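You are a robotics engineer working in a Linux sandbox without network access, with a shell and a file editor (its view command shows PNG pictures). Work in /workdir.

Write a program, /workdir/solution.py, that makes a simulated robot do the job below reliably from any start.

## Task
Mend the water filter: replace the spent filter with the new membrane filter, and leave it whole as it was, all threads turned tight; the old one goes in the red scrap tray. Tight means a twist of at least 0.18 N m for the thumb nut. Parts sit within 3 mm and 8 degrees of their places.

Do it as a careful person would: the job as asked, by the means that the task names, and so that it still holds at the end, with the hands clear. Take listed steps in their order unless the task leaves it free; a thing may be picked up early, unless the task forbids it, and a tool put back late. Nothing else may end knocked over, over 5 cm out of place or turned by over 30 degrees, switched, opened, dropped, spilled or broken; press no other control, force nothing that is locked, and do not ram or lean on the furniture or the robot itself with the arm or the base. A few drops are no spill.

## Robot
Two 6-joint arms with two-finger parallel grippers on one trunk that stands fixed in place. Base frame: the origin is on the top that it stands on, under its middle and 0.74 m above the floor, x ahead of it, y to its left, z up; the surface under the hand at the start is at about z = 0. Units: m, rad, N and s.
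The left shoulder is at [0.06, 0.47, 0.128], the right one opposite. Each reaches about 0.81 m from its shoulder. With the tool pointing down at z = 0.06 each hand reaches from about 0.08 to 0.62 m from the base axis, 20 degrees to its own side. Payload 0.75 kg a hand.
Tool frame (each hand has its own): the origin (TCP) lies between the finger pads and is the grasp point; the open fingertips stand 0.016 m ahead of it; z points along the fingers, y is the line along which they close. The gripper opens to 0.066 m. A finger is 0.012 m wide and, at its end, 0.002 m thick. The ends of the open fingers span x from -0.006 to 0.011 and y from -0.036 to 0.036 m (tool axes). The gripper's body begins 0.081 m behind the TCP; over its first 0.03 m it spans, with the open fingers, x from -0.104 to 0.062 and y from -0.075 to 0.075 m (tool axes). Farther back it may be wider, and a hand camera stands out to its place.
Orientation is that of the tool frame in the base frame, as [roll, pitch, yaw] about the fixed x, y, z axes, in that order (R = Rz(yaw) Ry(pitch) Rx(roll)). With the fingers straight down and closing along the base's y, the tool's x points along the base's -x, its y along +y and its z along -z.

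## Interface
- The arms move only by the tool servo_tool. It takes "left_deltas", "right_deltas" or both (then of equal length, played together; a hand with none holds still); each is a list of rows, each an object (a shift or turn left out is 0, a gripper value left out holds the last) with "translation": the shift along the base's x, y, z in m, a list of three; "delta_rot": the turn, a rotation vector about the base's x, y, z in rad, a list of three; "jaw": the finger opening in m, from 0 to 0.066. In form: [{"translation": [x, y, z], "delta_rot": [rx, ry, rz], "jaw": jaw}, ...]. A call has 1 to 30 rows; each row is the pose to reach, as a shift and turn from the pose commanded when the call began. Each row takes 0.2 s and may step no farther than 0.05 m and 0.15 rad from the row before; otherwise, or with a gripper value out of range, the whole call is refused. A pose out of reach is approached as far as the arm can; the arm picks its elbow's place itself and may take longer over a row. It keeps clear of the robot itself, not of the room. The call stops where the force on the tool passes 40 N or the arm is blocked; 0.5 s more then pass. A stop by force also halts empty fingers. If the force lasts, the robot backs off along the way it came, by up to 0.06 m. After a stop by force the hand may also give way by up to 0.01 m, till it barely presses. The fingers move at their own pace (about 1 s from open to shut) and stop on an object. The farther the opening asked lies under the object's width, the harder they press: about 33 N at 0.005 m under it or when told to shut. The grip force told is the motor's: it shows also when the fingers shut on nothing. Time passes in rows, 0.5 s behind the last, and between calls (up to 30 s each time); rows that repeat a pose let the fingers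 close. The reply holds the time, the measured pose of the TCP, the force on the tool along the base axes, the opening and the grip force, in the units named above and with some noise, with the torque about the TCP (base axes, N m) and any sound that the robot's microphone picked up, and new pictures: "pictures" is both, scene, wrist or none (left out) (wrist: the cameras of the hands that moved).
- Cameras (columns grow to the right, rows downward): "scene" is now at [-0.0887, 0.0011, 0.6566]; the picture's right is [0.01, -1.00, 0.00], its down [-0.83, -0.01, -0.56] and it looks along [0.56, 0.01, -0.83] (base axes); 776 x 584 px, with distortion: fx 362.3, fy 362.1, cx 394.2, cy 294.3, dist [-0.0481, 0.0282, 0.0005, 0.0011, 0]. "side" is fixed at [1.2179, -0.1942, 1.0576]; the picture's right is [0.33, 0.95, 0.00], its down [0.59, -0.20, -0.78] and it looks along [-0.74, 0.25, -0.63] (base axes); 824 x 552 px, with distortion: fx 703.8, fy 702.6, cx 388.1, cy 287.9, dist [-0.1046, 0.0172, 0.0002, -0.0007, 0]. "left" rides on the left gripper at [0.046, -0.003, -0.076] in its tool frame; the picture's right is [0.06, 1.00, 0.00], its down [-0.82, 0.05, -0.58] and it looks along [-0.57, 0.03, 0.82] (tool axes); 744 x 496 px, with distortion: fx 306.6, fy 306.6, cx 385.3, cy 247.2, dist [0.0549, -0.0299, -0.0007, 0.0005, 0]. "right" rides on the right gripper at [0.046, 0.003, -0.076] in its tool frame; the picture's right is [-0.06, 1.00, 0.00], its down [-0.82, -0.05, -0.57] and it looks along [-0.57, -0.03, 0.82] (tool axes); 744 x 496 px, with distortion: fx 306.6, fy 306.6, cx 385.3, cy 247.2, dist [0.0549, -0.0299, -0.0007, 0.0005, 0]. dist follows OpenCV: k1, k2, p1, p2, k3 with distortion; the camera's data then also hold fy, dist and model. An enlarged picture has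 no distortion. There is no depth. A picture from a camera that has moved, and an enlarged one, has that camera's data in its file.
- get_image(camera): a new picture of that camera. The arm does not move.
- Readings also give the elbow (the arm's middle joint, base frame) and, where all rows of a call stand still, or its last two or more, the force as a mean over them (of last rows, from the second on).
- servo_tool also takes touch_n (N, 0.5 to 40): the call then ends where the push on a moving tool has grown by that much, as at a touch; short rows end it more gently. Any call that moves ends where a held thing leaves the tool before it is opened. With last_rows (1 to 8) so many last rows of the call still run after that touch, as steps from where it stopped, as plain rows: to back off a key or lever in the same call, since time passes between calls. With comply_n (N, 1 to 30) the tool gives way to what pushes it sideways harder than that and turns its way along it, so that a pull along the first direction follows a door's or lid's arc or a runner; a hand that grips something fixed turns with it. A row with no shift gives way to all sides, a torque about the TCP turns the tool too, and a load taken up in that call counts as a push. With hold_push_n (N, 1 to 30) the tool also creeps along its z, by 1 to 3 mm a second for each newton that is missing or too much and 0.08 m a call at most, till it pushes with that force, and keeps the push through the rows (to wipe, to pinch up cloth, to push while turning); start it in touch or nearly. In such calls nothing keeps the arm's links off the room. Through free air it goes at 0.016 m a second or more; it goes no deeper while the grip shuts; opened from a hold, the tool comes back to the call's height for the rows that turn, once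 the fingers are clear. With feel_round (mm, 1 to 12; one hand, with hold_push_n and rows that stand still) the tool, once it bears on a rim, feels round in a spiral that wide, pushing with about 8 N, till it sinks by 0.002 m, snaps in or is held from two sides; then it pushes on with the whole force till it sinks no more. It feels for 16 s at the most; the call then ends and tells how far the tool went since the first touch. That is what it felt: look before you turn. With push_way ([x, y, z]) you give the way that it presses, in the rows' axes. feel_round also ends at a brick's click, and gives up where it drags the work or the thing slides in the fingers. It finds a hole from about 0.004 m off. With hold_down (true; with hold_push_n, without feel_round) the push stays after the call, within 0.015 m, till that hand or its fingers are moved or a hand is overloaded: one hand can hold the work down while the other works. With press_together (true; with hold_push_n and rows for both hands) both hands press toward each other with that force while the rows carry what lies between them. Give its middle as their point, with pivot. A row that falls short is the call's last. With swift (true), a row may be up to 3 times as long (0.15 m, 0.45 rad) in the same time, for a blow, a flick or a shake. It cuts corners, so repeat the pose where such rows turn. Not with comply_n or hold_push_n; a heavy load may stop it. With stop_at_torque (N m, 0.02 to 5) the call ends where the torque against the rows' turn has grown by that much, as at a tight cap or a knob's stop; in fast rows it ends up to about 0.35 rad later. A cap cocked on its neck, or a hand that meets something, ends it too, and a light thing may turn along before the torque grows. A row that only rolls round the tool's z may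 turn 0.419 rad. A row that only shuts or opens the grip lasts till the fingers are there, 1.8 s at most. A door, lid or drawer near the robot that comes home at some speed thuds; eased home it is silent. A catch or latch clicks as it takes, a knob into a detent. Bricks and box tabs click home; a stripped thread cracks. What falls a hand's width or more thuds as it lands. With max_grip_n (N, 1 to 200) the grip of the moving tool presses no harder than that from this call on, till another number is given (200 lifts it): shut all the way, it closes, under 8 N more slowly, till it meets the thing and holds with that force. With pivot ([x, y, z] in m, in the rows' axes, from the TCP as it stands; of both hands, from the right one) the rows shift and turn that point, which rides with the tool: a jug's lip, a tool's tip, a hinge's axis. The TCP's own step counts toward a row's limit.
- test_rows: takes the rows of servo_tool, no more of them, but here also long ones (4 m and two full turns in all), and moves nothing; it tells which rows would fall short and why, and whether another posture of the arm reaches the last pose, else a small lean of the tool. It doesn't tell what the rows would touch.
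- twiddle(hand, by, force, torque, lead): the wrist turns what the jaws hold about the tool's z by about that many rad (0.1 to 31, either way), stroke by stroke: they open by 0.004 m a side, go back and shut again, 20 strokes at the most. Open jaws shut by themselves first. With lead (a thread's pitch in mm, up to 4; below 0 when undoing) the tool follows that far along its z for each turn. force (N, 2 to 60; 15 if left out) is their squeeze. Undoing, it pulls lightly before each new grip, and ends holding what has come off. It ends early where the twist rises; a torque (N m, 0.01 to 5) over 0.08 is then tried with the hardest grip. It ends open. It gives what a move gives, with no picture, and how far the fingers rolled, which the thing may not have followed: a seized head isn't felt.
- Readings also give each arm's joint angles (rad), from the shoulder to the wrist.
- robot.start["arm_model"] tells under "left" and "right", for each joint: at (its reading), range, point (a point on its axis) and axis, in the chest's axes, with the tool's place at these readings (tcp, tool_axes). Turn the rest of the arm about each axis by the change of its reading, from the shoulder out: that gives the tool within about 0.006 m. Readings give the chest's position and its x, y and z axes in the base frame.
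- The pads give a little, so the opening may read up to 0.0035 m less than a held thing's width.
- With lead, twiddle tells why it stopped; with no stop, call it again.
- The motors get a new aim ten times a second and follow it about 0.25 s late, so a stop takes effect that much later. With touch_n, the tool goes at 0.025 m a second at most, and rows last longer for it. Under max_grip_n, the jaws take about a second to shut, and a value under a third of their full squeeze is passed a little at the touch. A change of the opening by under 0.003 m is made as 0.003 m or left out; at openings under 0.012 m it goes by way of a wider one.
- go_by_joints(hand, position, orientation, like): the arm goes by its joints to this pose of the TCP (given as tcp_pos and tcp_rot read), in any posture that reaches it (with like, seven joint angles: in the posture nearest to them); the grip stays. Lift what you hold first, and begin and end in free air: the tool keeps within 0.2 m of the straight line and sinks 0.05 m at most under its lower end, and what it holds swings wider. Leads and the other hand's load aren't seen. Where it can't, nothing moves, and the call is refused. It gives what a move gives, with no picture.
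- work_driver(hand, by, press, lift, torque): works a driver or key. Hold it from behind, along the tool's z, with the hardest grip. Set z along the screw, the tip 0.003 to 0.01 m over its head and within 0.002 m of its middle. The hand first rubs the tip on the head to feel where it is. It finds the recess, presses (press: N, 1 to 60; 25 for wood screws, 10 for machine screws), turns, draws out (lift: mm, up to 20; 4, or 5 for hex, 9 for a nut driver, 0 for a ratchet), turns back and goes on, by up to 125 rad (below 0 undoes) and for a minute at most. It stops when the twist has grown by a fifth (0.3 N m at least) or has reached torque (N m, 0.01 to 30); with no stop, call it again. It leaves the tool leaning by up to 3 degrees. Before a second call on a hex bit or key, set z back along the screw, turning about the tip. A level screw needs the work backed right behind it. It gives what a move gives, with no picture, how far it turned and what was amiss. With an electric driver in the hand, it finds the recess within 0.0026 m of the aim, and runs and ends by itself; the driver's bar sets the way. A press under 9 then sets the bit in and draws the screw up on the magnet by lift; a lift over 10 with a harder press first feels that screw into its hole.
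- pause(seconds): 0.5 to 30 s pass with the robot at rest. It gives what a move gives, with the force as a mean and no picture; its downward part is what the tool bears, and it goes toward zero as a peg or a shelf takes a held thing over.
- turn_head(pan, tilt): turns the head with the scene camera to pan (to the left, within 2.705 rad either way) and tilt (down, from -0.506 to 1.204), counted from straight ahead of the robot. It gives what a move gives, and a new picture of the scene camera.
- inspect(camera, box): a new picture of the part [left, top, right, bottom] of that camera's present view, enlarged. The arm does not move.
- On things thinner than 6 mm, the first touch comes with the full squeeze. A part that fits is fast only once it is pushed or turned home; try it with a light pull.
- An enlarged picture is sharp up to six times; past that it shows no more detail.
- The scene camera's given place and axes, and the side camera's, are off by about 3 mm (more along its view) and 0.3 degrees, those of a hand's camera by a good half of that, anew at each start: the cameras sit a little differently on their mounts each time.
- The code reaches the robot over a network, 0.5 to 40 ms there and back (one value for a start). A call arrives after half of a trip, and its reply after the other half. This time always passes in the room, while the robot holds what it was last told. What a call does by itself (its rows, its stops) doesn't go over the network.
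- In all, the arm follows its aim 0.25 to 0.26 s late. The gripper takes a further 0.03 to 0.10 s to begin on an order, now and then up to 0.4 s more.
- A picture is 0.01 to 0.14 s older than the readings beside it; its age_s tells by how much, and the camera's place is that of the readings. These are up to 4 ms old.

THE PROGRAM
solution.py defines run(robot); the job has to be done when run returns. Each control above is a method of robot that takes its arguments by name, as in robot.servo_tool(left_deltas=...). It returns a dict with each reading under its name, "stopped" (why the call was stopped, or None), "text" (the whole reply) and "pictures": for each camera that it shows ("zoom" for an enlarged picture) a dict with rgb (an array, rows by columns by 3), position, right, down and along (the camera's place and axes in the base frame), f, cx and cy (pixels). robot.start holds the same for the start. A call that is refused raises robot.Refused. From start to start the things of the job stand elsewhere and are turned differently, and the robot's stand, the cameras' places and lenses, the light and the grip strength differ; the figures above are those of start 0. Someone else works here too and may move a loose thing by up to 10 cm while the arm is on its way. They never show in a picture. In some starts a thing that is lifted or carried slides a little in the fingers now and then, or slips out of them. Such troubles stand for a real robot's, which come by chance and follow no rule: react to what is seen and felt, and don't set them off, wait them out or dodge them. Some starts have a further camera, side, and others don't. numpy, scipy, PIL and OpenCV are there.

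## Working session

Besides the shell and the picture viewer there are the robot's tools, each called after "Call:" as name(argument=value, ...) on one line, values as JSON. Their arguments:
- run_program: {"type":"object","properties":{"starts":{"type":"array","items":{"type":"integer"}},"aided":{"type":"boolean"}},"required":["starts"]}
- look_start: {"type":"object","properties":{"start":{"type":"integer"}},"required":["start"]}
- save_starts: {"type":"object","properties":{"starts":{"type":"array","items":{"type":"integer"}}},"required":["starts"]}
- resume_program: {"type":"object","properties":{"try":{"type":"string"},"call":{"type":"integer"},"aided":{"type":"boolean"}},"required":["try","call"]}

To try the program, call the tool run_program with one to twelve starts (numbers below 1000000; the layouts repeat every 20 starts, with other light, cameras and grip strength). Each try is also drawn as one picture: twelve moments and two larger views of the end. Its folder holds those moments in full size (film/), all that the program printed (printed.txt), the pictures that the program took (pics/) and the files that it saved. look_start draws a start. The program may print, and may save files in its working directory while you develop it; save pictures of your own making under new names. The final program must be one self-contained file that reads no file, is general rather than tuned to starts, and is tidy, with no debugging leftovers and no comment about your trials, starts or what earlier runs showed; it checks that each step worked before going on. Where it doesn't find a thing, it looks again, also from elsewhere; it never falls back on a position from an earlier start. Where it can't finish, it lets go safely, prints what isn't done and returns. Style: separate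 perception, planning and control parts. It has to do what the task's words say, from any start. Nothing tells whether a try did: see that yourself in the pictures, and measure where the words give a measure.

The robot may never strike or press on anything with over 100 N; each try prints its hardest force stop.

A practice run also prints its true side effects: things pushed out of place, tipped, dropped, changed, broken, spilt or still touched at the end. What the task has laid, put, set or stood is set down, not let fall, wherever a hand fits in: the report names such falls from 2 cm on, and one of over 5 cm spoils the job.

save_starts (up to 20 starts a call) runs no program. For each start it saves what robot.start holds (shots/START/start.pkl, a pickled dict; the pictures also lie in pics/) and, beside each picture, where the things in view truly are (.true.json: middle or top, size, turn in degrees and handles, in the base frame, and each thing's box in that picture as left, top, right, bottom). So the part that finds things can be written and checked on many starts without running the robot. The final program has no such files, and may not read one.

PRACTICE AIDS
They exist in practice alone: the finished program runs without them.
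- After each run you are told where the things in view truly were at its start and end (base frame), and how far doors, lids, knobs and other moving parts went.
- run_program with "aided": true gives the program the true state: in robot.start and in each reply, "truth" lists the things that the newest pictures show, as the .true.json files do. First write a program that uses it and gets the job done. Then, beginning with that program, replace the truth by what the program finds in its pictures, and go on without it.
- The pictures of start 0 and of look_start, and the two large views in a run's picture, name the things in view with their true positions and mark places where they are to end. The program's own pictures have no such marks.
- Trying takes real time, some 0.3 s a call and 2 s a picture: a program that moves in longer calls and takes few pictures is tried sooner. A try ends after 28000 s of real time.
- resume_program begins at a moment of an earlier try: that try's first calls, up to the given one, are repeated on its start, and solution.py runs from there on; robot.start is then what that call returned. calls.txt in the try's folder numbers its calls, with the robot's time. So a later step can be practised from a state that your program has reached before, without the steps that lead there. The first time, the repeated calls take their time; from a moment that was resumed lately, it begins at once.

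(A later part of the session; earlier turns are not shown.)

```bash
cd /workdir; cat src/d_scene.py
```

```text
# ======================================================================================
# Perception: the scene, with where each thing is believed to be
# ======================================================================================

FITTED, LOOSE, HELD, LOST = "fitted", "loose", "held", "lost"
STANDING = np.eye(4)
SIDES = {"left": 1, "right": -1}

# Where a part is pinched, above its underside, and how wide it is there; how much deeper the middle
# of the pads goes; and whether it is a level pipe there, which can also be taken from the side
Grasp = collections.namedtuple("Grasp", "height width depth pipe", defaults=(0.0, False))
# The height at which a part begins to enter its seat, how far to the side it may then be,
# and how far from its middle its two openings are
Entry = collections.namedtuple("Entry", "height play span")


class Part(Body):
    """A thing that can move. 'seat' is its place in the rack's frame. 'rests' are the ways it
    can lie on a flat top, each with the turn after which it looks the same (0: any turn).
    'lay_by' is the spot, in the rack's frame, near which it is best put aside."""

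    def __init__(self, name, solids, material, rests, seat=None, grasp=None, entry=None, lay_by=None):
        super().__init__(name, solids)
        self.material, self.rests, self.seat = material, rests, seat
        self.grasp, self.entry, self.lay_by = grasp, entry, lay_by
        self.state = LOST if seat is None else FITTED
        self.points = self.skin()
        low, high = self.points.min(0), self.points.max(0)
        self.middle, self.size = (low + high) / 2, float(np.median(high - low))
        self.round = rests[0][1] == 0

    @property
    def centre(self):
        return apply(self.place, self.middle)

    @property
    def tilt(self):
        return angle_between(self.place[:3, 2], EZ)

    @property
    def stands(self):
        return self.tilt < 20 * DEG

    def level(self, way):
        """The height of the opening that is the last to get anywhere on the way up (1) or down (-1)."""
        return self.place[2, 3] - way * abs(self.place[2, 1]) * self.entry.span

    def stand_in(self, place):
        """A twin of the part at a place where it is going to be."""
        twin = copy.copy(self)
        twin.place = place
        return twin

    def core(self):
        """Some points just under the surface where that has the part's own colour, and its normals there."""
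        points = np.vstack([solid.skin() for solid in self.solids if solid.material == self.material])
        low, high = self.solids[0].label or (np.inf, np.inf)
        points = points[(points[:, 2] < low) | (points[:, 2] > high)]
        points = points[np.random.default_rng(0).permutation(len(points))[:100]]
        body = Body(self.name, self.solids)
        normals = unit(np.array([body.distance(points + MM * axis) - body.distance(points - MM * axis)
                                 for axis in np.eye(3)]).T)
        return points - 2 * MM * normals, normals


def on_its_side(axis, height):
    return pose((0, 0, height), turn(axis * np.pi / 2))


def new_filter(name, colour, seat=None, lay_by=(-0.08, 0.17, 0)):
    rests = [(STANDING, 0), (on_its_side(EY, FILTER_RADIUS), 2 * np.pi)]
    return Part(name, filter_solids(colour), colour, rests, seat, Grasp(0.138, 2 * NIPPLE_RADIUS),
                Entry(BASE_TOP, 2 * MM, 0), lay_by)


def level_freedom(members, position, shift, spin=0.0):
    return Freedom(members, pose(position), [shift, shift, 0, 0, 0, spin])


def camera_freedom(view):
    """A fixed camera may be a little off its told place."""
    spread, error = np.repeat([3 * MM, 0.3 * DEG], 3), inverse(view.told) @ view.place
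    freedom = Freedom([view], view.place, spread)
    freedom.moved = np.r_[error[:3, 3], turn_vector(error[:3, :3])] / spread
    return freedom


class Scene:
    def __init__(self):
        self.board = Body("board", board_solids())
        self.rack = Body("rack", rack_solids())
        self.tray = Part("scrap tray", tray_solids(), "red", [(STANDING, np.pi)])
        self.fresh = new_filter("new filter", FRESH, lay_by=(-0.065, -0.30, 0))
        self.bar = Part("clamp bar", bar_solids(), "steel", [(STANDING, np.pi)], pose((0, 0, BAR_Z)),
                        Grasp(0.0085, BAR_SIZE[0]), Entry(STUD_TOP, 1.2 * MM, STUD_Y), (-0.12, -0.035, 0))
        self.studs, self.nuts, self.links = {}, {}, {}
        for side, sign in SIDES.items():
            self.studs[side] = Part(f"{side} stud", stud_solids(), "screw", [(STANDING, 0)],
                                    pose((0, sign * STUD_Y, BAR_Z)))
            self.nuts[side] = Part(f"{side} thumb nut", nut_solids(), "black",
                                   [(STANDING, 0), (on_its_side(EY, NUT_RADIUS), np.pi)],
                                   pose((0, sign * STUD_Y, NUT_Z)), Grasp(0.0115, 2 * NUT_RADIUS),
                                   Entry(STUD_TOP, 1.3 * MM, 0), (0.03, sign * 0.41, 0))
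            self.links[side] = Part(f"{side} pipe link", link_solids(), "white",
                                    [(STANDING, np.pi), (on_its_side(EY, 0.0125), 2 * np.pi)],
                                    pose((0, sign * PITCH, LINK_Z)), Grasp(PIPE_Z, 2 * PIPE_RADIUS, 0.0076, True),
                                    Entry(FOOT_Z + FILTER_HEIGHT, 1.3 * MM, PITCH / 2), (-0.13, sign * 0.23 - 0.035, 0))
        self.filters = [new_filter("spent filter" if colour == SPENT else f"{colour} filter", colour, np.eye(4))
                        for colour in FITTED_COLOURS]
        self.spent = self.filters[FITTED_COLOURS.index(SPENT)]
        self.parts = [self.tray, self.fresh, self.bar, *self.filters,
                      *self.studs.values(), *self.nuts.values(), *self.links.values()]
        self.stock(FITTED_COLOURS)
        for part in self.assembly()[1:]:
            part.place = self.seat_of(part)
        self.rack_doubt = 3 * MM
        self.label_votes = np.zeros(180)
        self.arms = []

    def stock(self, colours):
        """Gives the filters their slots, from left to right."""
        self.filters.sort(key=lambda part: colours.index(part.material))
        for part, y in zip(self.filters, SLOT_YS):
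            part.seat = pose((0, y, FOOT_Z))
            part.place = self.seat_of(part)
        self.fresh.seat = self.spent.seat

    def put_rack(self, place):
        step = place @ inverse(self.rack.place)
        for body in self.assembly():
            body.place = tidied(step @ body.place)

    def seat_of(self, part):
        return self.rack.place @ part.seat

    def assembly(self):
        return [self.rack] + [part for part in self.parts if part.state == FITTED]

    def bodies(self, without=()):
        things = [self.board, self.rack] + [part for part in self.parts if part.state != LOST]
        return [thing for thing in things if thing not in without]

    def screens(self, without=None):
        """The robot's hands and the foot of its mast, which hide what is behind them."""
        return [Body("mast", mast_foot_solids())] + [Body("hand", gripper_solids() + finger_solids(arm.width), arm.pose)
                                                     for arm in self.arms if arm is not without]

    def loose(self):
        return [part for part in self.parts if part.state == LOOSE]

    def ring(self):
        return Body("ring", self.board.solids[-1:], self.board.place)

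    def in_slots(self):
        """The filters that are in the rack, from left to right."""
        return [self.fresh if part is self.spent and self.fresh.state == FITTED else part for part in self.filters]

    def mat_margin(self, points):
        """How far points lie inside the mat's edge."""
        return np.min(MAT_SIZE / 2 - np.abs(apply(inverse(self.board.place), points)[..., :2]), axis=-1)

    def rack_freedom(self, doubt):
        return level_freedom(self.assembly(), self.rack.place[:3, 3], doubt, doubt / STUD_Y)

    def engaged(self, part):
        """Whether a part is on or in its seat, with all its openings."""
        return norm((part.place - self.seat_of(part))[:2, 3]) < 5 * MM and part.level(-1) < part.entry.height - 2 * MM

    def has_room(self, part):
        """Whether a loose part at most grazes the other things; the board's ring and the tray are hollow."""
        others = self.bodies([part, self.board, self.tray] + [self.spent] * (part is self.tray))
        return all(np.mean(body.distance(apply(part.place, part.points)) < -4 * MM) < 0.02 for body in others)

    def in_tray(self, part):
        return bool(np.all(np.abs(apply(inverse(self.tray.place), part.centre)[:2]) < np.array(TRAY_SIZE[:2]) / 2))

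    def mat_in(self, view):
        """Rough places of the board's blue mat in a picture of the whole table; either end of it may be hidden."""
        cells = grid(np.arange(0.0, 0.8, 0.004), np.arange(-0.7, 0.7, 0.004), [MAT_TOP]).reshape(350, 200, 3)
        pixels = view.pixels_of(cells)
        blueness = likeness(view.features(view.colours(pixels)), MATERIAL["mat"]) * view.contains(pixels)
        places = []
        for least in (0.5, 0.25, 0.1):
            blue = cv2.morphologyEx((blueness > least).astype(np.uint8), cv2.MORPH_OPEN, np.ones((4, 4)))
            count, labels, sizes, _ = cv2.connectedComponentsWithStats(cv2.dilate(blue, np.ones((5, 5))))
            if count > 1:
                patch = cells[(labels == 1 + np.argmax(sizes[1:, -1])) & (blue > 0)]
                (x, y), sides, angle = cv2.minAreaRect(patch[:, :2].astype(np.float32))
                middle = upright((x, y, 0), wrapped(4 * angle * DEG) / 4)
                places += [middle @ pose(EY * end * (MAT_SIZE[1] - max(sides)) / 2) for end in (0, 1, -1)]
        return places

    def find_board(self, view):
        """Puts the board where it fits a picture of the whole table best: near its last place, or on the blue."""
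        trials = []
        for self.board.place in [self.board.place] + self.mat_in(view):
            view.place = view.told
            freedoms = [camera_freedom(view), level_freedom([self.board], self.board.place[:3, 3], 0.02, 0.05)]
            count = agreement(fit([(view, [self.board])], freedoms, (24, 12, 6)), [self.board])[1]
            trials.append((count, Layout([view, self.board])))
        max(trials, key=lambda trial: trial[0])[1].restore()

    def survey(self, view):
        """Finds the board and the rack in a picture of the whole table, and tells whether it did."""
        before = Layout([self.board] + self.assembly())
        self.find_board(view)
        board, eye = self.board.place, view.place
        for spot in sorted(grid(*[np.arange(-3, 4) * 0.04] * 2, [0]), key=norm):
            self.board.place, view.place = board, eye
            self.put_rack(board @ pose(spot))
            for doubt, reaches in ((0.03, (24, 12, 6)), (0.005, (6, 3))):
                freedoms = [camera_freedom(view), level_freedom([self.board], board[:3, 3], 0.005, 0.02)]
                outlines = fit([(view, self.bodies())], freedoms + [self.rack_freedom(doubt)], reaches)
                if self.spent.state == FITTED:
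                    self.stock(self.colours_in_rack(view))
            if agreement(outlines, [self.board])[0] > 0.35 and agreement(outlines, self.assembly())[0] > 0.5:
                self.rack_doubt = 3 * MM
                return True
        before.restore()
        return False

    def register(self, view):
        """Corrects the place of a fixed camera by what it shows, and gives the outlines in it."""
        return fit([(view, self.bodies())], [camera_freedom(view)], (12, 6, 3))

    def colours_in_rack(self, view):
        angle, z = grid(np.arange(24) * np.pi / 12, [0.024, 0.030, 0.106, 0.112]).T
        ring = np.c_[FILTER_RADIUS * np.cos(angle), FILTER_RADIUS * np.sin(angle), z]
        suits = []
        for part in self.filters:
            features, shown = shown_colours(view, self.bodies(), apply(part.place, ring))
            suits.append([likeness(features[shown], MATERIAL[colour]).sum() for colour in FITTED_COLOURS])
        return [FITTED_COLOURS[index] for index in linear_sum_assignment(suits, maximize=True)[1]]

    def candidates(self, evidence, part, around, reach, count):
        """Resting places of a part, within reach of a point, at which its colour shows; best first."""
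        step = max(min(part.size / 5, 0.012), reach / 45)
        span = np.arange(-reach, reach + step, step)
        spots = grid(around[0] + span, around[1] + span, [0.0])
        spots = spots[apply(inverse(self.board.place), spots)[:, 0] < MAT_SIZE[0] / 2 + 0.03]
        spots[:, 2] = MAT_TOP * (self.mat_margin(spots) > 0)
        found = []
        points, normals = part.core()
        for rest, period in part.rests:
            for yaw in np.arange(-period / 2, period / 2 + 0.01, 15 * DEG):
                place = upright((0, 0, 0), yaw) @ rest
                place = shifted(place, -apply(place, part.middle) * (1, 1, 0))
                score = evidence.score(spots[:, None] + apply(place, points), normals @ place[:3, :3].T, part.size)
                for _ in range(3):
                    best = np.argmax(score)
                    found.append((score[best], shifted(place, spots[best]), spots[best], id(rest)))
                    score[norm(spots - spots[best]) < part.size] = -1
        chosen = []
        for trial in sorted(found, key=lambda trial: -trial[0]):
            if trial[0] > 0.04 and all(norm(trial[2] - c[2]) > part.size or trial[3] != c[3] for c in chosen):
                chosen.append(trial)
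        return [trial[1] for trial in chosen[:count]]

    def find(self, view, part):
        """Searches a picture for a part: in its seat, near its last place and all over the table.
        Tells whether it is there."""
        bodies = self.bodies([part]) + self.screens() + [part]
        evidence = Evidence(view, bodies[:-1], part.material)
        trials = [(place, LOOSE) for around, reach in ((part.centre, 0.15), (self.board.place[:3, 3], 0.45))
                  for place in self.candidates(evidence, part, around, reach, 4)]
        if part.seat is not None and not any(other.seat is part.seat for other in self.assembly()[1:]):
            trials.append((self.seat_of(part), FITTED))
        best = (0.0, part.place, part.state)
        for part.place, state in trials:
            scale = view.focal[0] / norm(part.centre - view.place[:3, 3])
            for doubt in (0.012, 0.006):
                freedom = level_freedom([part], part.centre, doubt, 12 * doubt)
                if state == FITTED:
                    freedom = Freedom([part], part.place, [0.5 * MM, 0.5 * MM, doubt / 2, 0, 0, 0])
                sweep(view, bodies, freedom, min(2.5 * doubt * scale, 50), [part])
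            share, count = agreement(fit([(view, bodies)], [freedom], (6, 3), [part]), [part])
            framed = view.contains(view.pixels_of(apply(part.place, part.points))).mean() > 0.8
            if share > 0.62 and count >= 12 and framed and (state == FITTED or self.has_room(part)):
                best = max(best, (share * count ** 0.3, part.place, state), key=lambda trial: trial[0])
        score, part.place, part.state = best
        return score > 0

    def read_label(self, view):
        """Adds what a picture shows of the new filter's label, and turns the filter's frame so that
        the label faces its -x. Tells how uncertain that turn still is."""
        angles = np.arange(180) * 2 * DEG
        z, angle = grid(np.linspace(*LABEL_HEIGHTS, 9)[1:-1], angles).T
        out = np.c_[np.cos(angle), np.sin(angle), 0 * z]
        points = apply(self.fresh.place, out * FILTER_RADIUS + np.outer(z, EZ))
        features, shown = shown_colours(view, self.bodies() + self.screens(), points)
        eye = apply(inverse(self.fresh.place), view.place[:3, 3]) * (1, 1, 0)
        facing = np.clip(np.sum(unit(eye - out * FILTER_RADIUS) * out, axis=1) - 0.3, 0, 0.5)
        yellow = np.clip((features[:, 0] - features[:, 1] - 0.25) / 0.3, 0, 1)
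        sharpness = view.focal[0] / norm(self.fresh.centre - view.place[:3, 3]) / 500
        self.label_votes += np.mean(((1 - 2 * yellow) * facing * shown).reshape(180, -1), axis=1) * sharpness
        label = np.where(np.abs(wrapped(angles - np.pi)) < LABEL_HALF_ANGLE, 1.0, -1.0)
        scores = np.array([np.roll(label, shift) @ self.label_votes for shift in range(180)])
        best = int(np.argmax(scores))
        self.fresh.place = self.fresh.place @ upright((0, 0, 0), angles[best])
        self.label_votes = np.roll(self.label_votes, -best)
        return float(np.abs(wrapped(angles[scores > scores[best] - 0.6] - angles[best])).max())


Fit = collections.namedtuple("Fit", "count share rack_share outlines layout cover surprising")


class Sighting:
    """The search for where a hand was when it took a picture. 'riders' move with it, the fingers first;
    'doubt' is the covariance of its expected pose; free() gives the freedoms of parts that may be a little off."""

    def __init__(self, scene, view, bodies, riders, doubt, free):
        self.scene, self.view, self.bodies, self.free = scene, view, bodies, free
        self.fingers, self.riders = riders[0], [view] + riders
        self.fixed = [body for body in bodies if body not in riders]
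        self.spread = 1.5 * np.linalg.cholesky(doubt)
        self.expected = Layout([view] + bodies)
        self.best = None

    def move_hand(self, step):
        for rider in self.riders:
            rider.place = tidied(step @ rider.place)

    def refine(self, spread, rack_doubt, surprising=False):
        """Fits everything from where it now is, and keeps the result if it is clearly the best so far."""
        scene, hand = self.scene, Freedom(self.riders, pose(self.fingers.place[:3, 3]), spread)
        reaches = (24, 12, 6, 3) if norm(hand.spread[:3]).max() > 2 * MM else (12, 6, 3)
        outlines = fit([(self.view, self.bodies)], [hand, scene.rack_freedom(rack_doubt), *self.free()], reaches)
        share, count = agreement(outlines, self.fixed)
        if self.best is None or count > 1.05 * self.best.count + 10:
            rack_hits = on_edges(outlines, scene.assembly())
            self.best = Fit(count, share, rack_hits.mean() if len(rack_hits) > 40 else 1.0, outlines,
                            Layout([self.view] + self.bodies), hand.cover, surprising)

    def near_expected(self, widening):
        self.expected.restore()
        spin = widening * norm(self.spread[3:]).max()
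        if spin > 0.8 * DEG:
            self.move_hand(coarse_turn(self.view, self.bodies, min(2.5 * spin, 9 * DEG)) @ inverse(self.view.place))
        self.refine(widening * self.spread, widening * self.scene.rack_doubt, widening > 1)

    def guesses(self):
        """Tries one guess after the other. The rack's long edges tell little about a shift along it."""
        yield self.near_expected(1)
        self.best.layout.restore()
        sweep(self.view, self.bodies, self.scene.rack_freedom(2.5 * MM), 20, self.scene.assembly())
        yield self.refine(self.spread, 0.5 * MM)
        yield self.near_expected(3)
        self.best.layout.restore()
        tool = self.fingers.place
        for distance in np.array([6, -6, 12, -12, 18, -18]) * MM:
            self.expected.restore()
            self.move_hand(shifted(tool, self.scene.rack.place[:3, 1] * distance) @ inverse(self.fingers.place))
            yield self.refine(np.repeat([4 * MM, 1 * DEG], 3), self.scene.rack_doubt, surprising=True)

    def search(self):
        """Puts all things where the picture shows them and gives that fit; None if it is not as expected."""
        for _ in self.guesses():
            if self.best.share > 0.5 and self.best.rack_share > 0.7:
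                break
        believed = self.best.share > 0.5 and self.best.count > 50
        (self.best.layout if believed else self.expected).restore()
        return self.best if believed else None
```

```bash
cd /workdir; cat src/h_job.py src/i_run.py
```

```text
# ======================================================================================
# The job. Each step can be begun again from wherever a trouble has left it
# ======================================================================================

# Forces in newtons, twists in newton metres
UNDO_PULL, THREAD_PUSH = (3, 5), 2.5
LINK_PUSH = (4, 6, 8, 10, 12, 14, 17, 20, 24)
BEARING_TWIST, ENOUGH_TWIST, AMPLE_TWIST = 0.12, 0.24, 0.32
# How far a nut climbs in one stroke of the wrist
STROKE_RISE = THREAD_LEAD * ROLL_RANGE / np.pi
# Pans and tilts from which the head looks again
HEAD_TURNS = ((0.2, 0.9), (-0.2, 1.1), (0.0, 1.0))
ATTEMPTS = 6


class Job:
    def __init__(self, robot):
        self.scene = Scene()
        self.head = Camera(robot, "scene")
        self.hands = {side: Hand(robot, side, self.scene) for side in SIDES}
        self.bar_room = []

    def steps(self):
        return [("look the kit over", self.prepare, ()),
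                ("pull the right pipe link off", self.pull_link, ("right",)),
                ("pull the left pipe link off", self.pull_link, ("left",)),
                ("unscrew the left thumb nut", self.unscrew_nut, ("left",)),
                ("unscrew the right thumb nut", self.unscrew_nut, ("right",)),
                ("lift the clamp bar off", self.lift_bar, ()),
                ("put the spent filter in the scrap tray", self.scrap_filter, ()),
                ("put the new filter in", self.fit_filter, ()),
                ("turn its label to the front", self.align_label, ()),
                ("put the clamp bar back", self.fit_bar, ()),
                ("put the right thumb nut on", self.fit_nut, ("right",)),
                ("screw the right thumb nut tight", self.screw_nut, ("right",)),
                ("put the left thumb nut on", self.fit_nut, ("left",)),
                ("screw the left thumb nut tight", self.screw_nut, ("left",)),
                ("push the left pipe link on", self.fit_link, ("left",)),
                ("push the right pipe link on", self.fit_link, ("right",)),
                ("clear the hands", self.clear_hands, ())]

    def perform(self, text, step, arguments):
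        """Does a step, with a fresh look at everything after each trouble. Tells whether it worked."""
        for attempt in range(ATTEMPTS):
            try:
                if attempt:
                    self.recover(empty_handed=attempt % 2 == 0)
                step(*arguments)
                return True
            except Trouble as trouble:
                print(f"While trying to {text}: {trouble}.")
        return False

    # ---- Keeping track of things ----

    def close_up(self, part):
        """An enlarged picture from the head of all round a part's last place, down to the table."""
        view, points = self.head.picture(), apply(part.place, part.points)
        self.scene.register(view)
        low, high = (points.min(0) - 0.12) * (1, 1, 0), points.max(0) + (0.12, 0.12, 0)
        pixels = view.pixels_of(grid(*np.c_[low, high]))
        first = np.clip(pixels.min(0), 0, view.size - 100)
        box = np.r_[first, np.clip(pixels.max(0), first + 100, view.size)].astype(int).tolist()
        enlarged = self.head.enlarged(box)
        enlarged.place = view.place
        return enlarged

    def sight_rack(self, hand, height, *parts):
        """Has a hand look along the rack from its own end, from this much higher than it needs to be."""
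        rack, sign = self.scene.rack.place, hand.arm.sign
        point = apply(rack, (0, sign * (STUD_Y + 0.07), STUD_TOP + height))
        return hand.look_at(point, [yaw_of(rack) - sign * np.pi / 2], *parts)

    def overviews(self):
        """Pictures of the whole table from the head: as it stands, and then turned to other angles."""
        yield self.head.picture()
        for pan, tilt in HEAD_TURNS:
            yield self.head.turned(pan, tilt)

    def survey(self):
        """Finds the rack from the head, and gives that picture."""
        for view in self.overviews():
            if self.scene.survey(view):
                return view
        raise Trouble("the rack is not seen")

    def prepare(self):
        scene, view = self.scene, self.head.picture()
        if not scene.survey(view):
            for hand in self.hands.values():
                hand.arm.move(hand.home, TRAVEL_SPEED)
            view = self.survey()
        for part, y in ((scene.tray, -RING_Y), (scene.fresh, RING_Y)):
            part.place = scene.board.place @ pose((0, y, MAT_TOP))
        scene.find(view, scene.tray)
        for hand in self.hands.values():
            hand.calibrate()
            hand.arm.anchor()
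        for hand in self.hands.values():
            seen = self.sight_rack(hand, 0.05)
            hand.rest()
            hand.look()
            if not seen:
                raise Trouble(f"the {hand.side} hand does not see the rack")
        self.search(scene.tray)
        self.search(scene.fresh)
        planner = self.hands["right"].planner
        grip = planner.grip(scene.bar, [scene.bar.place], np.pi / 2)
        if grip is None:
            raise Trouble("the clamp bar is out of reach")
        self.bar_room = [scene.bar.stand_in(planner.parking(scene.bar, grip))]

    def recover(self, empty_handed):
        """Gets the hands free and finds everything anew; what they hold may be put down, to be taken afresh."""
        scene = self.scene
        for hand in self.hands.values():
            hand.back_off()
        self.clear_hands()
        self.survey()
        for part in scene.parts:
            if part.state == LOST:
                self.search(part)
        for hand in self.hands.values():
            if hand.held and empty_handed:
                self.park(hand)

    def views(self, part):
        """Pictures of a part's last place from the head and from the hands, and then of the whole table."""
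        point = part.centre
        yield self.close_up(part)
        for hand in self.hands_near(point):
            for heading in (0, -hand.arm.sign * np.pi / 2, hand.arm.sign * np.pi / 2):
                try:
                    self.use(hand.side).look_at(np.r_[point[:2], max(point[2], 0.16)], [heading])
                except Trouble:
                    continue
                yield hand.view
        self.clear_hands()
        for view in self.overviews():
            self.scene.register(view)
            yield view

    def search(self, part):
        """Finds a part that has gone from its place."""
        for view in self.views(part):
            if self.scene.find(view, part):
                if part is self.scene.fresh:
                    self.scene.label_votes[:] = 0
                    self.scene.read_label(view)
                return
        raise Trouble(f"the {part.name} is nowhere to be seen")

    # ---- Handling parts ----

    def use(self, side):
        """The hand of this side, with the other one out of its way."""
        self.hands["left" if side == "right" else "right"].rest()
        return self.hands[side]

    def hands_near(self, point):
        return sorted(self.hands.values(), key=lambda hand: -hand.arm.sign * point[1])

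    def clear_hands(self):
        for hand in self.hands.values():
            hand.rest()

    def fetch(self, hand, part, heading, *places):
        """Has the hand take a part and lift it clear, with a grip that also serves at these places."""
        if hand.held is not part:
            grip = lambda: hand.planner.grip(part, [part.place, *places], heading)
            for _ in range(ATTEMPTS):
                if part.state != LOOSE or (part.stands and grip() is not None):
                    break
                self.move_aside(part)
            self.use(hand.side).take(part, grip())

    def move_aside(self, part):
        """Takes a part that is awkwardly placed with any hand and grip, and stands it where it is handy."""
        for hand in self.hands_near(part.centre):
            grip = hand.planner.grip(part, [part.place], hand.planner.outward_heading(part.centre), awkward=True)
            if grip is not None and hand.held is None:
                self.use(hand.side).take(part, grip)
                return self.park(hand)
        if part is not self.scene.bar:
            raise Trouble(f"neither hand has a grip on the {part.name}")
        self.drag_bar()

    def drag_bar(self):
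        """Drags the bar out of a place where there is no room to grip it."""
        bar, hands = self.scene.bar, self.hands_near(self.scene.bar.centre)
        shift = next(hands[0].planner.slides(bar), None)
        for hand in hands * (shift is not None):
            hook = hand.planner.hook(bar, shift)
            if hook is not None:
                self.use(hand.side).drag(bar, hook, shift)
                hand.rest()
                return self.search(bar)
        raise Trouble("the clamp bar can be neither gripped nor dragged")

    def park(self, hand):
        scene, part = self.scene, hand.held
        taken = [scene.spent.stand_in(scene.tray.place)] + self.bar_room * (part is not scene.bar)
        place = hand.planner.parking(part, inverse(hand.hold), taken)
        hand.set_down(lambda: place)

    def insert(self, hand, part, place, heading, forces, look):
        """Takes a part to its seat, place(), which look() helps to find, and presses it home."""
        if part.state == FITTED:
            hand.surround(part, hand.planner.grip(part, [part.place], heading))
            hand.close_on(part)
        else:
            if hand.held is part and hand.swung:
                self.park(hand)
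            self.fetch(hand, part, heading, place())
            hand.feel_in(place, look)
        hand.push_home(place(), forces)

    def release(self, hand, height):
        """Lets go of a part in its seat, and sees that it sits there."""
        part = hand.held
        hand.leave(height, FITTED)
        hand.confirm(part)

    # ---- The thumb nuts ----

    def on_stud(self, side, height):
        height = np.clip(height, NUT_Z, THREAD_Z)
        return upright((*self.scene.studs[side].place[:2, 3], height), yaw_of(self.scene.nuts[side].place))

    def over_stud(self, side, height):
        """The tool's pose on the stud's axis, with the pads at a nut that is this high; the roll stays."""
        place = (*self.scene.studs[side].place[:2, 3], height + self.scene.nuts[side].grasp.height)
        return pose(place, pointing_down(heading_of(self.hands[side].arm.pose))) @ pose(-EZ * PAD[2])

    def reach_nut(self, side):
        hand, nut = self.hands[side], self.scene.nuts[side]
        hand.surround(nut, pose(EZ * nut.grasp.height, pointing_down(-yaw_of(nut.place))) @ pose(-EZ * PAD[2]))

    def regrip_nut(self, side, winding):
        """Turns the open fingers round the nut to where a stroke begins, centres them and shuts them."""
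        hand, nut = self.hands[side], self.scene.nuts[side]
        goal = lambda: self.over_stud(side, max(nut.place[2, 3], NUT_Z))
        hand.arm.settle(goal(), EZ * PAD[2], tolerance(3.0, 2.0, 3.0, 20))
        hand.arm.wind(winding, dwell=2)
        hand.steer(goal, EZ * PAD[2], tolerance(1.0, 1.5, 1.5, 20), lambda: hand.look(nut))
        hand.close_on(nut)

    def unscrew_nut(self, side):
        """A pull makes the rack light on the mat, where it would creep; so it is saved for the thread's end."""
        hand, nut = self.use(side), self.scene.nuts[side]
        if nut.state == FITTED:
            self.reach_nut(side)
            for stroke in range(1, 17):
                self.regrip_nut(side, ROLL_RANGE)
                height = hand.height() + STROKE_RISE
                hand.arm.wind(-ROLL_RANGE)
                at_end = max(height, NUT_Z + stroke * STROKE_RISE) > THREAD_Z
                if at_end and hand.press(height + 0.006, UNDO_PULL):
                    break
                hand.let_go(FITTED)
                nut.place = self.on_stud(side, height)
            else:
                raise Trouble(f"the {nut.name} does not come off")
            hand.arm.move(self.over_stud(side, STUD_TOP + 0.025))
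            hand.look()
        if hand.held:
            self.park(hand)

    def fit_nut(self, side):
        hand, nut = self.use(side), self.scene.nuts[side]
        if nut.state != FITTED:
            self.insert(hand, nut, lambda: self.on_stud(side, THREAD_Z), 0.0, TOUCH, hand.look)
            self.release(hand, THREAD_Z)

    def run_down(self, hand):
        """Turns the held nut clockwise, bit by bit, till the wrist's range ends or the nut bears on
        something. Tells whether it does."""
        arm = hand.arm
        push = THREAD_PUSH if hand.height() > THREAD_Z - THREAD_LEAD else 1.0
        steps = 5 if hand.height() > NUT_Z + 2 * THREAD_LEAD else 20
        for winding in np.linspace(-ROLL_RANGE, ROLL_RANGE, steps + 1)[1:]:
            arm.wind(winding, -push * EZ, dwell=1)
            hand.check()
            if arm.twist() > BEARING_TWIST:
                return True
        return False

    def tighten(self, hand):
        """Twists the held nut harder and harder, till the twist is ample. Tells the greatest twist that
        it bore for two steps running."""
        arm, twist, borne = hand.arm, 0.0, 0.0
        for winding in arm.winding + np.arange(1, 17) * 0.03:
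            arm.wind(winding, dwell=2)
            hand.check()
            twist, borne = arm.twist(), max(borne, min(twist, arm.twist()))
            if borne > AMPLE_TWIST:
                break
        return borne

    def screw_nut(self, side):
        hand, nut = self.use(side), self.scene.nuts[side]
        self.reach_nut(side)
        bears = False
        for _ in range(16):
            self.regrip_nut(side, -ROLL_RANGE)
            before = hand.height()
            twist = self.tighten(hand) if bears else 0.0
            bears = twist > BEARING_TWIST or self.run_down(hand)
            turns = (hand.arm.winding + ROLL_RANGE) / (2 * np.pi)
            hand.let_go(FITTED)
            nut.place = self.on_stud(side, before - THREAD_LEAD * turns)
            if twist > ENOUGH_TWIST:
                break
        else:
            raise Trouble(f"the {nut.name} does not get tight")
        hand.retreat()
        hand.look(nut)
        hand.confirm(nut)
        if nut.place[2, 3] > NUT_Z + 0.002:
            raise Trouble(f"the {nut.name} is jammed above the bar")
        print(f"The {nut.name} is tight: {twist:.2f} N m.")

    # ---- The links, the bar and the filters ----

    def pull_link(self, side):
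        hand, link = self.use(side), self.scene.links[side]
        if link.state != LOOSE:
            self.fetch(hand, link, -hand.arm.sign * np.pi / 2)
            self.park(hand)

    def lift_bar(self):
        hand, bar = self.use("right"), self.scene.bar
        if bar.state != LOOSE:
            self.fetch(hand, bar, np.pi / 2)
            self.park(hand)

    def scrap_filter(self):
        hand, spent, tray = self.use("left"), self.scene.spent, self.scene.tray
        if spent.state != LOOSE or not self.scene.in_tray(spent):
            self.fetch(hand, spent, -np.pi / 3)
            yaw = yaw_of(hand.where())
            hand.set_down(lambda: upright(tray.place[:3, 3] + EZ * TRAY_FLOOR, yaw), tray)
            hand.confirm(spent)

    def study_label(self, hand, aside):
        """Looks at an edge of the new filter's label from close by and from this far aside of the label's middle.
        Tells whether that shows which way it faces."""
        fresh = self.scene.fresh
        for edges in ((1, -1), (-1, 1)):
            hand.look_at(apply(fresh.place, EZ * FILTER_HEIGHT), yaw_of(fresh.place) + np.array(edges) * aside, fresh)
            hand.confirm(fresh)
            if self.scene.read_label(hand.view) < 3 * DEG:
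                return True
        return False

    def fit_filter(self):
        hand, fresh = self.use("right"), self.scene.fresh
        if fresh.state == LOOSE:
            if not fresh.stands:
                self.move_aside(fresh)
            self.study_label(self.use("right"), LABEL_HALF_ANGLE)
        self.insert(hand, fresh, lambda: self.scene.seat_of(fresh), 0.0, NUDGE, hand.look)
        self.release(hand, FOOT_Z)

    def align_label(self):
        """The filter may have turned in the fingers on its way; if so, it is turned in its seat."""
        scene, hand, fresh = self.scene, self.use("right"), self.scene.fresh
        for _ in range(3):
            if fresh.state != FITTED:
                self.fit_filter()
            scene.label_votes[:] = 0
            seat = scene.seat_of(fresh)
            if not self.study_label(hand, 55 * DEG) or abs(wrapped(yaw_of(fresh.place) - yaw_of(seat))) < 3.5 * DEG:
                return
            hand.surround(fresh, hand.planner.grip(fresh, [fresh.place, seat], 0.0))
            hand.close_on(fresh)
            hand.bring(upright(hand.where()[:3, 3], yaw_of(seat)), free=False)
            self.release(hand, FOOT_Z)

    def watch_bar(self):
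        """The bar hides the rack from the hand that holds it, so the other hand sights it against the stud."""
        holder, watcher, bar = self.hands["right"], self.hands["left"], self.scene.bar
        holder.look()
        seen = self.sight_rack(watcher, 0, bar)
        if seen and watcher.sees(bar):
            holder.hold = inverse(holder.arm.pose) @ bar.place
        return seen

    def fit_bar(self):
        hand, studs = self.use("right"), self.scene.studs
        place = lambda: across(studs["left"].place[:3, 3], studs["right"].place[:3, 3], BAR_Z)
        self.insert(hand, self.scene.bar, place, np.pi / 2, NUDGE, self.watch_bar)
        self.release(hand, BAR_Z)

    def fit_link(self, side):
        hand, link, filters = self.use(side), self.scene.links[side], self.scene.in_slots()
        pair = filters[:2] if side == "left" else filters[2:]
        place = lambda: across(*(apply(part.place, EZ * FILTER_HEIGHT) for part in pair), LINK_Z)
        if link.state != FITTED or not hand.snapped:
            self.insert(hand, link, place, -hand.arm.sign * np.pi / 2, LINK_PUSH, lambda: hand.look(*pair))
            if not hand.snapped and hand.press(hand.height() + 0.004, PULL[:1]):
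                raise Trouble(f"the {link.name} is not fast")
            self.release(hand, LINK_Z)

    def give_up(self):
        """Puts down what the hands hold, and draws them back."""
        for hand in self.hands.values():
            for action in (hand.back_off, lambda: hand.held and self.park(hand), hand.rest):
                try:
                    action()
                except Trouble as trouble:
                    print(f"While letting go: {trouble}.")


def run(robot):
    job = Job(robot)
    steps = job.steps()
    for number, step in enumerate(steps):
        if not job.perform(*step):
            job.give_up()
            print("Not done: " + "; ".join(text for text, _, _ in steps[number:]) + ".")
            return
    print("The water filter is mended.")
```

```bash
cd /workdir; cat t76.py; cat t74.py; cat src/z_dev.py
```

```text
exec(open('t74.py').read().split("ns=[n")[0])
ims=[];R=[];F=[]
ns=[n for n in sorted(map(int,os.listdir('shots')))][int(B[0])::2]
for n in ns:
    st=start(n); tr=truth(n); job=Job(Still(st)); S=job.scene; view=job.head.picture(); S.survey(view)
    off=S.board.place[:2,3]-tr['blue kit board']['centre'][:2]; row=[n]
    for part,name in ((S.tray,'red scrap tray'),(S.fresh,'new membrane filter')):
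        part.place=upright((*(np.array(tr[name]['centre'][:2])+off),MAT_TOP),0); part.state=LOOSE
    for part in (S.tray,S.fresh):
        o=fit([(view,S.bodies()+S.screens())],[level_freedom([part],part.centre,0.002,0.02)],(6,3),[part]); row+=agreement(o,[part])
        if part is S.tray:
            o=o[0]; red=o.sides==MATERIAL['red']; sign=np.where(red[:,0],-1,1)[:,None]
            px=o.pixels+o.normal*(o.offsets()[:,None]+2*sign); f=view.features(view.colours(px)); g=view.features(view.colours(px-4*sign*o.normal))
            F.append((n,f,g,o.sides.copy(),on_edges([o],[part])))
            if n in (624,644,500): ims.append(draw(view,None,scale=4,crop=tuple(np.r_[o.pixels.min(0)-15,o.pixels.max(0)+15].astype(int)),outline=o))
    R.append(row)
pickle.dump((R,F,ims),open(f'v/tray{B[0]}.pkl','wb'))
# first-look perception on all saved starts: survey margins, tray, finger calibration
import sys; B=sys.argv[1:]; sys.argv=sys.argv[:1]
exec(open('wb4.py').read().split("if __name__=='__main__':\n    G")[0])
class Still:
    Refused=Exception
    def __init__(s,st): s.start=st
    def get_image(s,camera): return {'pictures':{camera:s.start['pictures'][camera]}}
ns=[n for n in sorted(map(int,os.listdir('shots'))) if int(B[0])<=n<=int(B[1])][int(B[2])::int(B[3])]
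for n in ns:
    st=start(n); tr=truth(n); job=Job(Still(st)); S=job.scene; t0=time.time()
    view=job.head.picture(); ok=S.survey(view)
    o=fit([(view,S.bodies())],[camera_freedom(view)],(3,))
    for part, y in ((S.tray, -RING_Y), (S.fresh, RING_Y)): part.place = S.board.place @ pose((0, y, MAT_TOP))
    a=S.find(view,S.tray); txt=''
    for h in job.hands.values():
        h.calibrate()
        txt+=' | %s %d mount %.1f %.2f/%d'%(h.side[0],h.mount is not h.told_mount,norm((h.mount-h.told_mount)[:3,3])*1e3,*agreement(h.outlines,S.bodies()))
    P(n,ok,'board %.2f rack %.2f'%(agreement(o,[S.board])[0],agreement(o,S.assembly())[0]),fmt(S.rack.place[:2,3]-tr['filter rack']['centre'][:2]),''.join(p.material[1] for p in S.filters),
      'tray',a,fmt(S.tray.place[:2,3]-tr['red scrap tray']['centre'][:2]),txt,'t%.0f'%(time.time()-t0),flush=True)

import pickle, time, os, glob, traceback
def fmt(v,k=1e3): return '['+' '.join('%.1f'%(x*k) for x in np.ravel(v))+']'
def fpose(e): return fmt(e[:3])+fmt(e[3:],1/DEG)
class Rec:
    def __init__(s, robot):
        s._r=robot; s.start=robot.start; s.Refused=robot.Refused; s.n=0; s.tag=''; s.t0=time.time(); s.clock=robot.start['clock']; s.truth=None
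        s._keep('start',{},robot.start)
    def _keep(s,name,kw,r):
        q={k:v for k,v in r.items() if k!='pictures'}
        q['pictures']={c:{k:(v if k!='rgb' else cv2.imencode('.png',v)[1]) for k,v in p.items()} for c,p in (r.get('pictures') or {}).items()}
        with open('log.pkl','ab') as f: pickle.dump((s.n,s.tag,name,kw,q),f)
        s.last=r; s.clock=r.get('clock',s.clock)
        if r.get('pictures'): s.truth=r.get('truth')
    def __getattr__(s,name):
        def call(**kw):
            r=getattr(s._r,name)(**kw); s.n+=1
            s._keep(name,kw,r)
            if r.get('stopped') or r.get('heard'): T('     !!',name,r.get('stopped'),r.get('heard'))
            return r
        return call
REC=None; JOB=None
def T(*a):
    with open('trace.txt','a') as f: print('#%d t%.0f'%(REC.n,REC.clock),*a,file=f)
import builtins
def print(*a,**k):
    builtins.print(*a,**k)
    if not k and REC: T('PRINT',*a)
def state(job):
    S=job.scene
    d=dict(colours=[p.material for p in S.filters],board=S.board.place,rack=S.rack.place,parts={p.name:(p.place,p.state) for p in S.parts},
           scene={k:v for k,v in vars(S).items() if isinstance(v,(float,int,np.ndarray))},room=[b.place for b in job.bar_room],
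           job={k:v for k,v in vars(job).items() if isinstance(v,(float,int,np.ndarray,set))})
    for side,h in job.hands.items():
        plain=lambda o:{k:v for k,v in vars(o).items() if isinstance(v,(float,bool,str,np.ndarray))}
        d[side]=dict(hand=plain(h),held=h.held and h.held.name,arm=plain(h.arm),chain=plain(h.arm.chain),lag=plain(h.arm.lag))
    return d
def restore(job,d):
    S=job.scene; S.stock(d['colours']); S.board.place=d['board']; S.rack.place=d['rack']; vars(S).update(d['scene']); vars(job).update(d.get('job',{}))
    for p in S.parts: p.place,p.state=d['parts'][p.name]
    job.bar_room=[S.bar.stand_in(p) for p in d['room']]
    for side,h in job.hands.items():
        e=d[side]; h.hold=None; vars(h).update(e['hand']); h.held=([p for p in S.parts if p.name==e['held']]+[None])[0]
        vars(h.arm).update(e['arm']); vars(h.arm.chain).update(e['chain']); vars(h.arm.lag).update(e['lag'])
TRUE={'spent filter':'spent filter','new filter':'new membrane filter','clamp bar':'clamp bar','scrap tray':'red scrap tray','white filter':'sediment filter','blue filter':'carbon filter','green filter':'polishing filter'}
def vs_truth(part):
    name=TRUE.get(part.name) or part.name.split(' ',1)[1]
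    tr=[t for t in REC.truth or [] if t['name']==name]; rk=[t for t in REC.truth or [] if t['name']=='blue kit board']
    if not tr or not rk: return part.name+':-'
    c=part.centre-np.r_[JOB.scene.board.place[:2,3]-rk[0]['centre'][:2],0]
    t=min(tr,key=lambda t:norm(np.array(t['centre'])-c))
    return '%s err%s z%.1f tilt %.1f/%s'%(part.name,fmt(c-t['centre']),part.place[2,3]*1e3,part.tilt/DEG,t['tilt'])+('' if part.round and 'filter' not in name else ' yaw %.1f/%.0f'%(yaw_of(part.place)/DEG,t['yaw']+90))
def hook(cls,name,after):
    f=getattr(cls,name)
    def g(s,*a,**k):
        arm=s.arm if hasattr(s,'arm') else s
        pre=arm.pose if hasattr(arm,'pose') else None
        if name=='locate':
            with open('looks.pkl','ab') as fh: pickle.dump((REC.n,s.side,[p.name for p in (a[1] if len(a)>1 else ())],state(JOB)),fh)
        r=f(s,*a,**k); after(s,a,k,r,pre); return r
    setattr(cls,name,g)
def a_locate(h,a,k,r,pre):
    S=h.scene; parts=list(a[1] if len(a)>1 else ())+[h.held]*(h.held is not None)
    T(h.side[0],'look',r,'%.2f/%d'%agreement(h.outlines,[b for b in S.bodies() if b is not h.held]),'corr',fpose(difference(h.arm.pose,pre)),'|',*['%s %.2f/%d;'%(vs_truth(p),*agreement(h.outlines,[p])) for p in parts],
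      *(['hold',fpose(difference(h.hold,h.hold0))] if h.held and getattr(h,'hold0',None) is not None else []))
def rel(arm): return fmt(arm.pose[:3,3]-JOB.scene.rack.place[:3,3])
def install():
    hook(Hand,'locate',a_locate)
    hook(Arm,'move',lambda s,a,k,r,p:T(s.side[0],'move',rel(s),'miss',fpose(difference(a[0],s.pose))))
    hook(Arm,'settle',lambda s,a,k,r,p:T(s.side[0],'settle',fpose(difference(a[0]@pose(a[1]),p@pose(a[1]))),'->',fpose(difference(a[0]@pose(a[1]),s.pose@pose(a[1])))))
    hook(Arm,'push',lambda s,a,k,r,p:T(s.side[0],'push',a[0][2],'moved',fpose(difference(s.pose,p)),rel(s),'F',REC.last.get(s.side+'_force'),'w',s.width))
    hook(Arm,'grip',lambda s,a,k,r,p:T(s.side[0],'grip',a,'moved',fpose(difference(s.pose,p)),'w',s.width))
    hook(Arm,'wind',lambda s,a,k,r,p:T(s.side[0],'wind %.2f'%a[0],'lag %.1f'%((a[0]-s.winding)*1e3),'Tz',s.torque[2],'twist %.3f'%s.twist(),'moved',fmt((s.pose-p)[:3,3]),rel(s),'w',s.width))
    hook(Groping,'missed',lambda s,a,k,r,p:T('   MISSED',fpose(a[0])))
    hook(Scene,'find',lambda s,a,k,r,p:T('   find',r,a[1].state,vs_truth(a[1])))
    hook(Scene,'read_label',lambda s,a,k,r,p:T('   label +-%.0f'%(r/DEG),vs_truth(s.fresh)))
    hook(Job,'recover',lambda s,a,k,r,p:T('   recovered'))
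    hook(Hand,'go',lambda s,a,k,r,p:T(s.side[0],'go',rel(s.arm),'miss',fpose(difference(a[0],s.arm.pose)),'q',s.arm.joints.round(2),'lean %.0f'%(angle_between(-s.arm.pose[:3,2],EZ)/DEG)))
    hook(Hand,'close_on',lambda s,a,k,r,p:setattr(s,'hold0',s.hold))
def dev_run(robot,until=99):
    global REC,JOB
    REC=Rec(robot); install(); first=0
    number=int(os.getcwd().split('start')[-1].split('_')[0]); os.makedirs('/workdir/ck',exist_ok=True)
    if robot.start['clock']>0.5:
        cks=[pickle.load(open(f,'rb')) for f in glob.glob(f'/workdir/ck/{number}_*.ck')]
        key=lambda c:abs(c['clock']-robot.start['clock'])+1e3*norm(np.array(c['at'])-np.r_[robot.start['left_tcp_pos'],robot.start['right_tcp_pos']])
        ck=min(cks,key=key); print('resume',ck['step'],ck['n'],key(ck))
        REC.start=pickle.load(open(f'/workdir/ck/{number}.start','rb')); JOB=Job(REC); restore(JOB,ck['state']); first=ck['step']; REC.n=ck['n']
    else:
        pickle.dump(dict(robot.start),open(f'/workdir/ck/{number}.start','wb')); JOB=Job(REC)
    for k,(text,step,args) in list(enumerate(JOB.steps()))[first:until]:
        T('=====',k,text)
        try: ok=JOB.perform(text,step,args)
        except Exception as e:
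            T(traceback.format_exc()); print('CRASH',k,text,repr(e)); break
        if not ok: print('FAILED',k,text); JOB.give_up(); break
        if k in (16,): REC.get_image(camera='scene')
        r=REC.pause(seconds=0.5)
        pickle.dump(dict(step=k+1,n=REC.n,clock=r['clock'],at=np.r_[r['left_tcp_pos'],r['right_tcp_pos']],state=state(JOB)),open(f'/workdir/ck/{number}_{os.path.basename(os.getcwd())[:3]}_{k+1}.ck','wb'))
        T('checkpoint',k+1)
    print('calls',REC.n,'clock',REC.clock,'real %.0f'%(time.time()-REC.t0))
```

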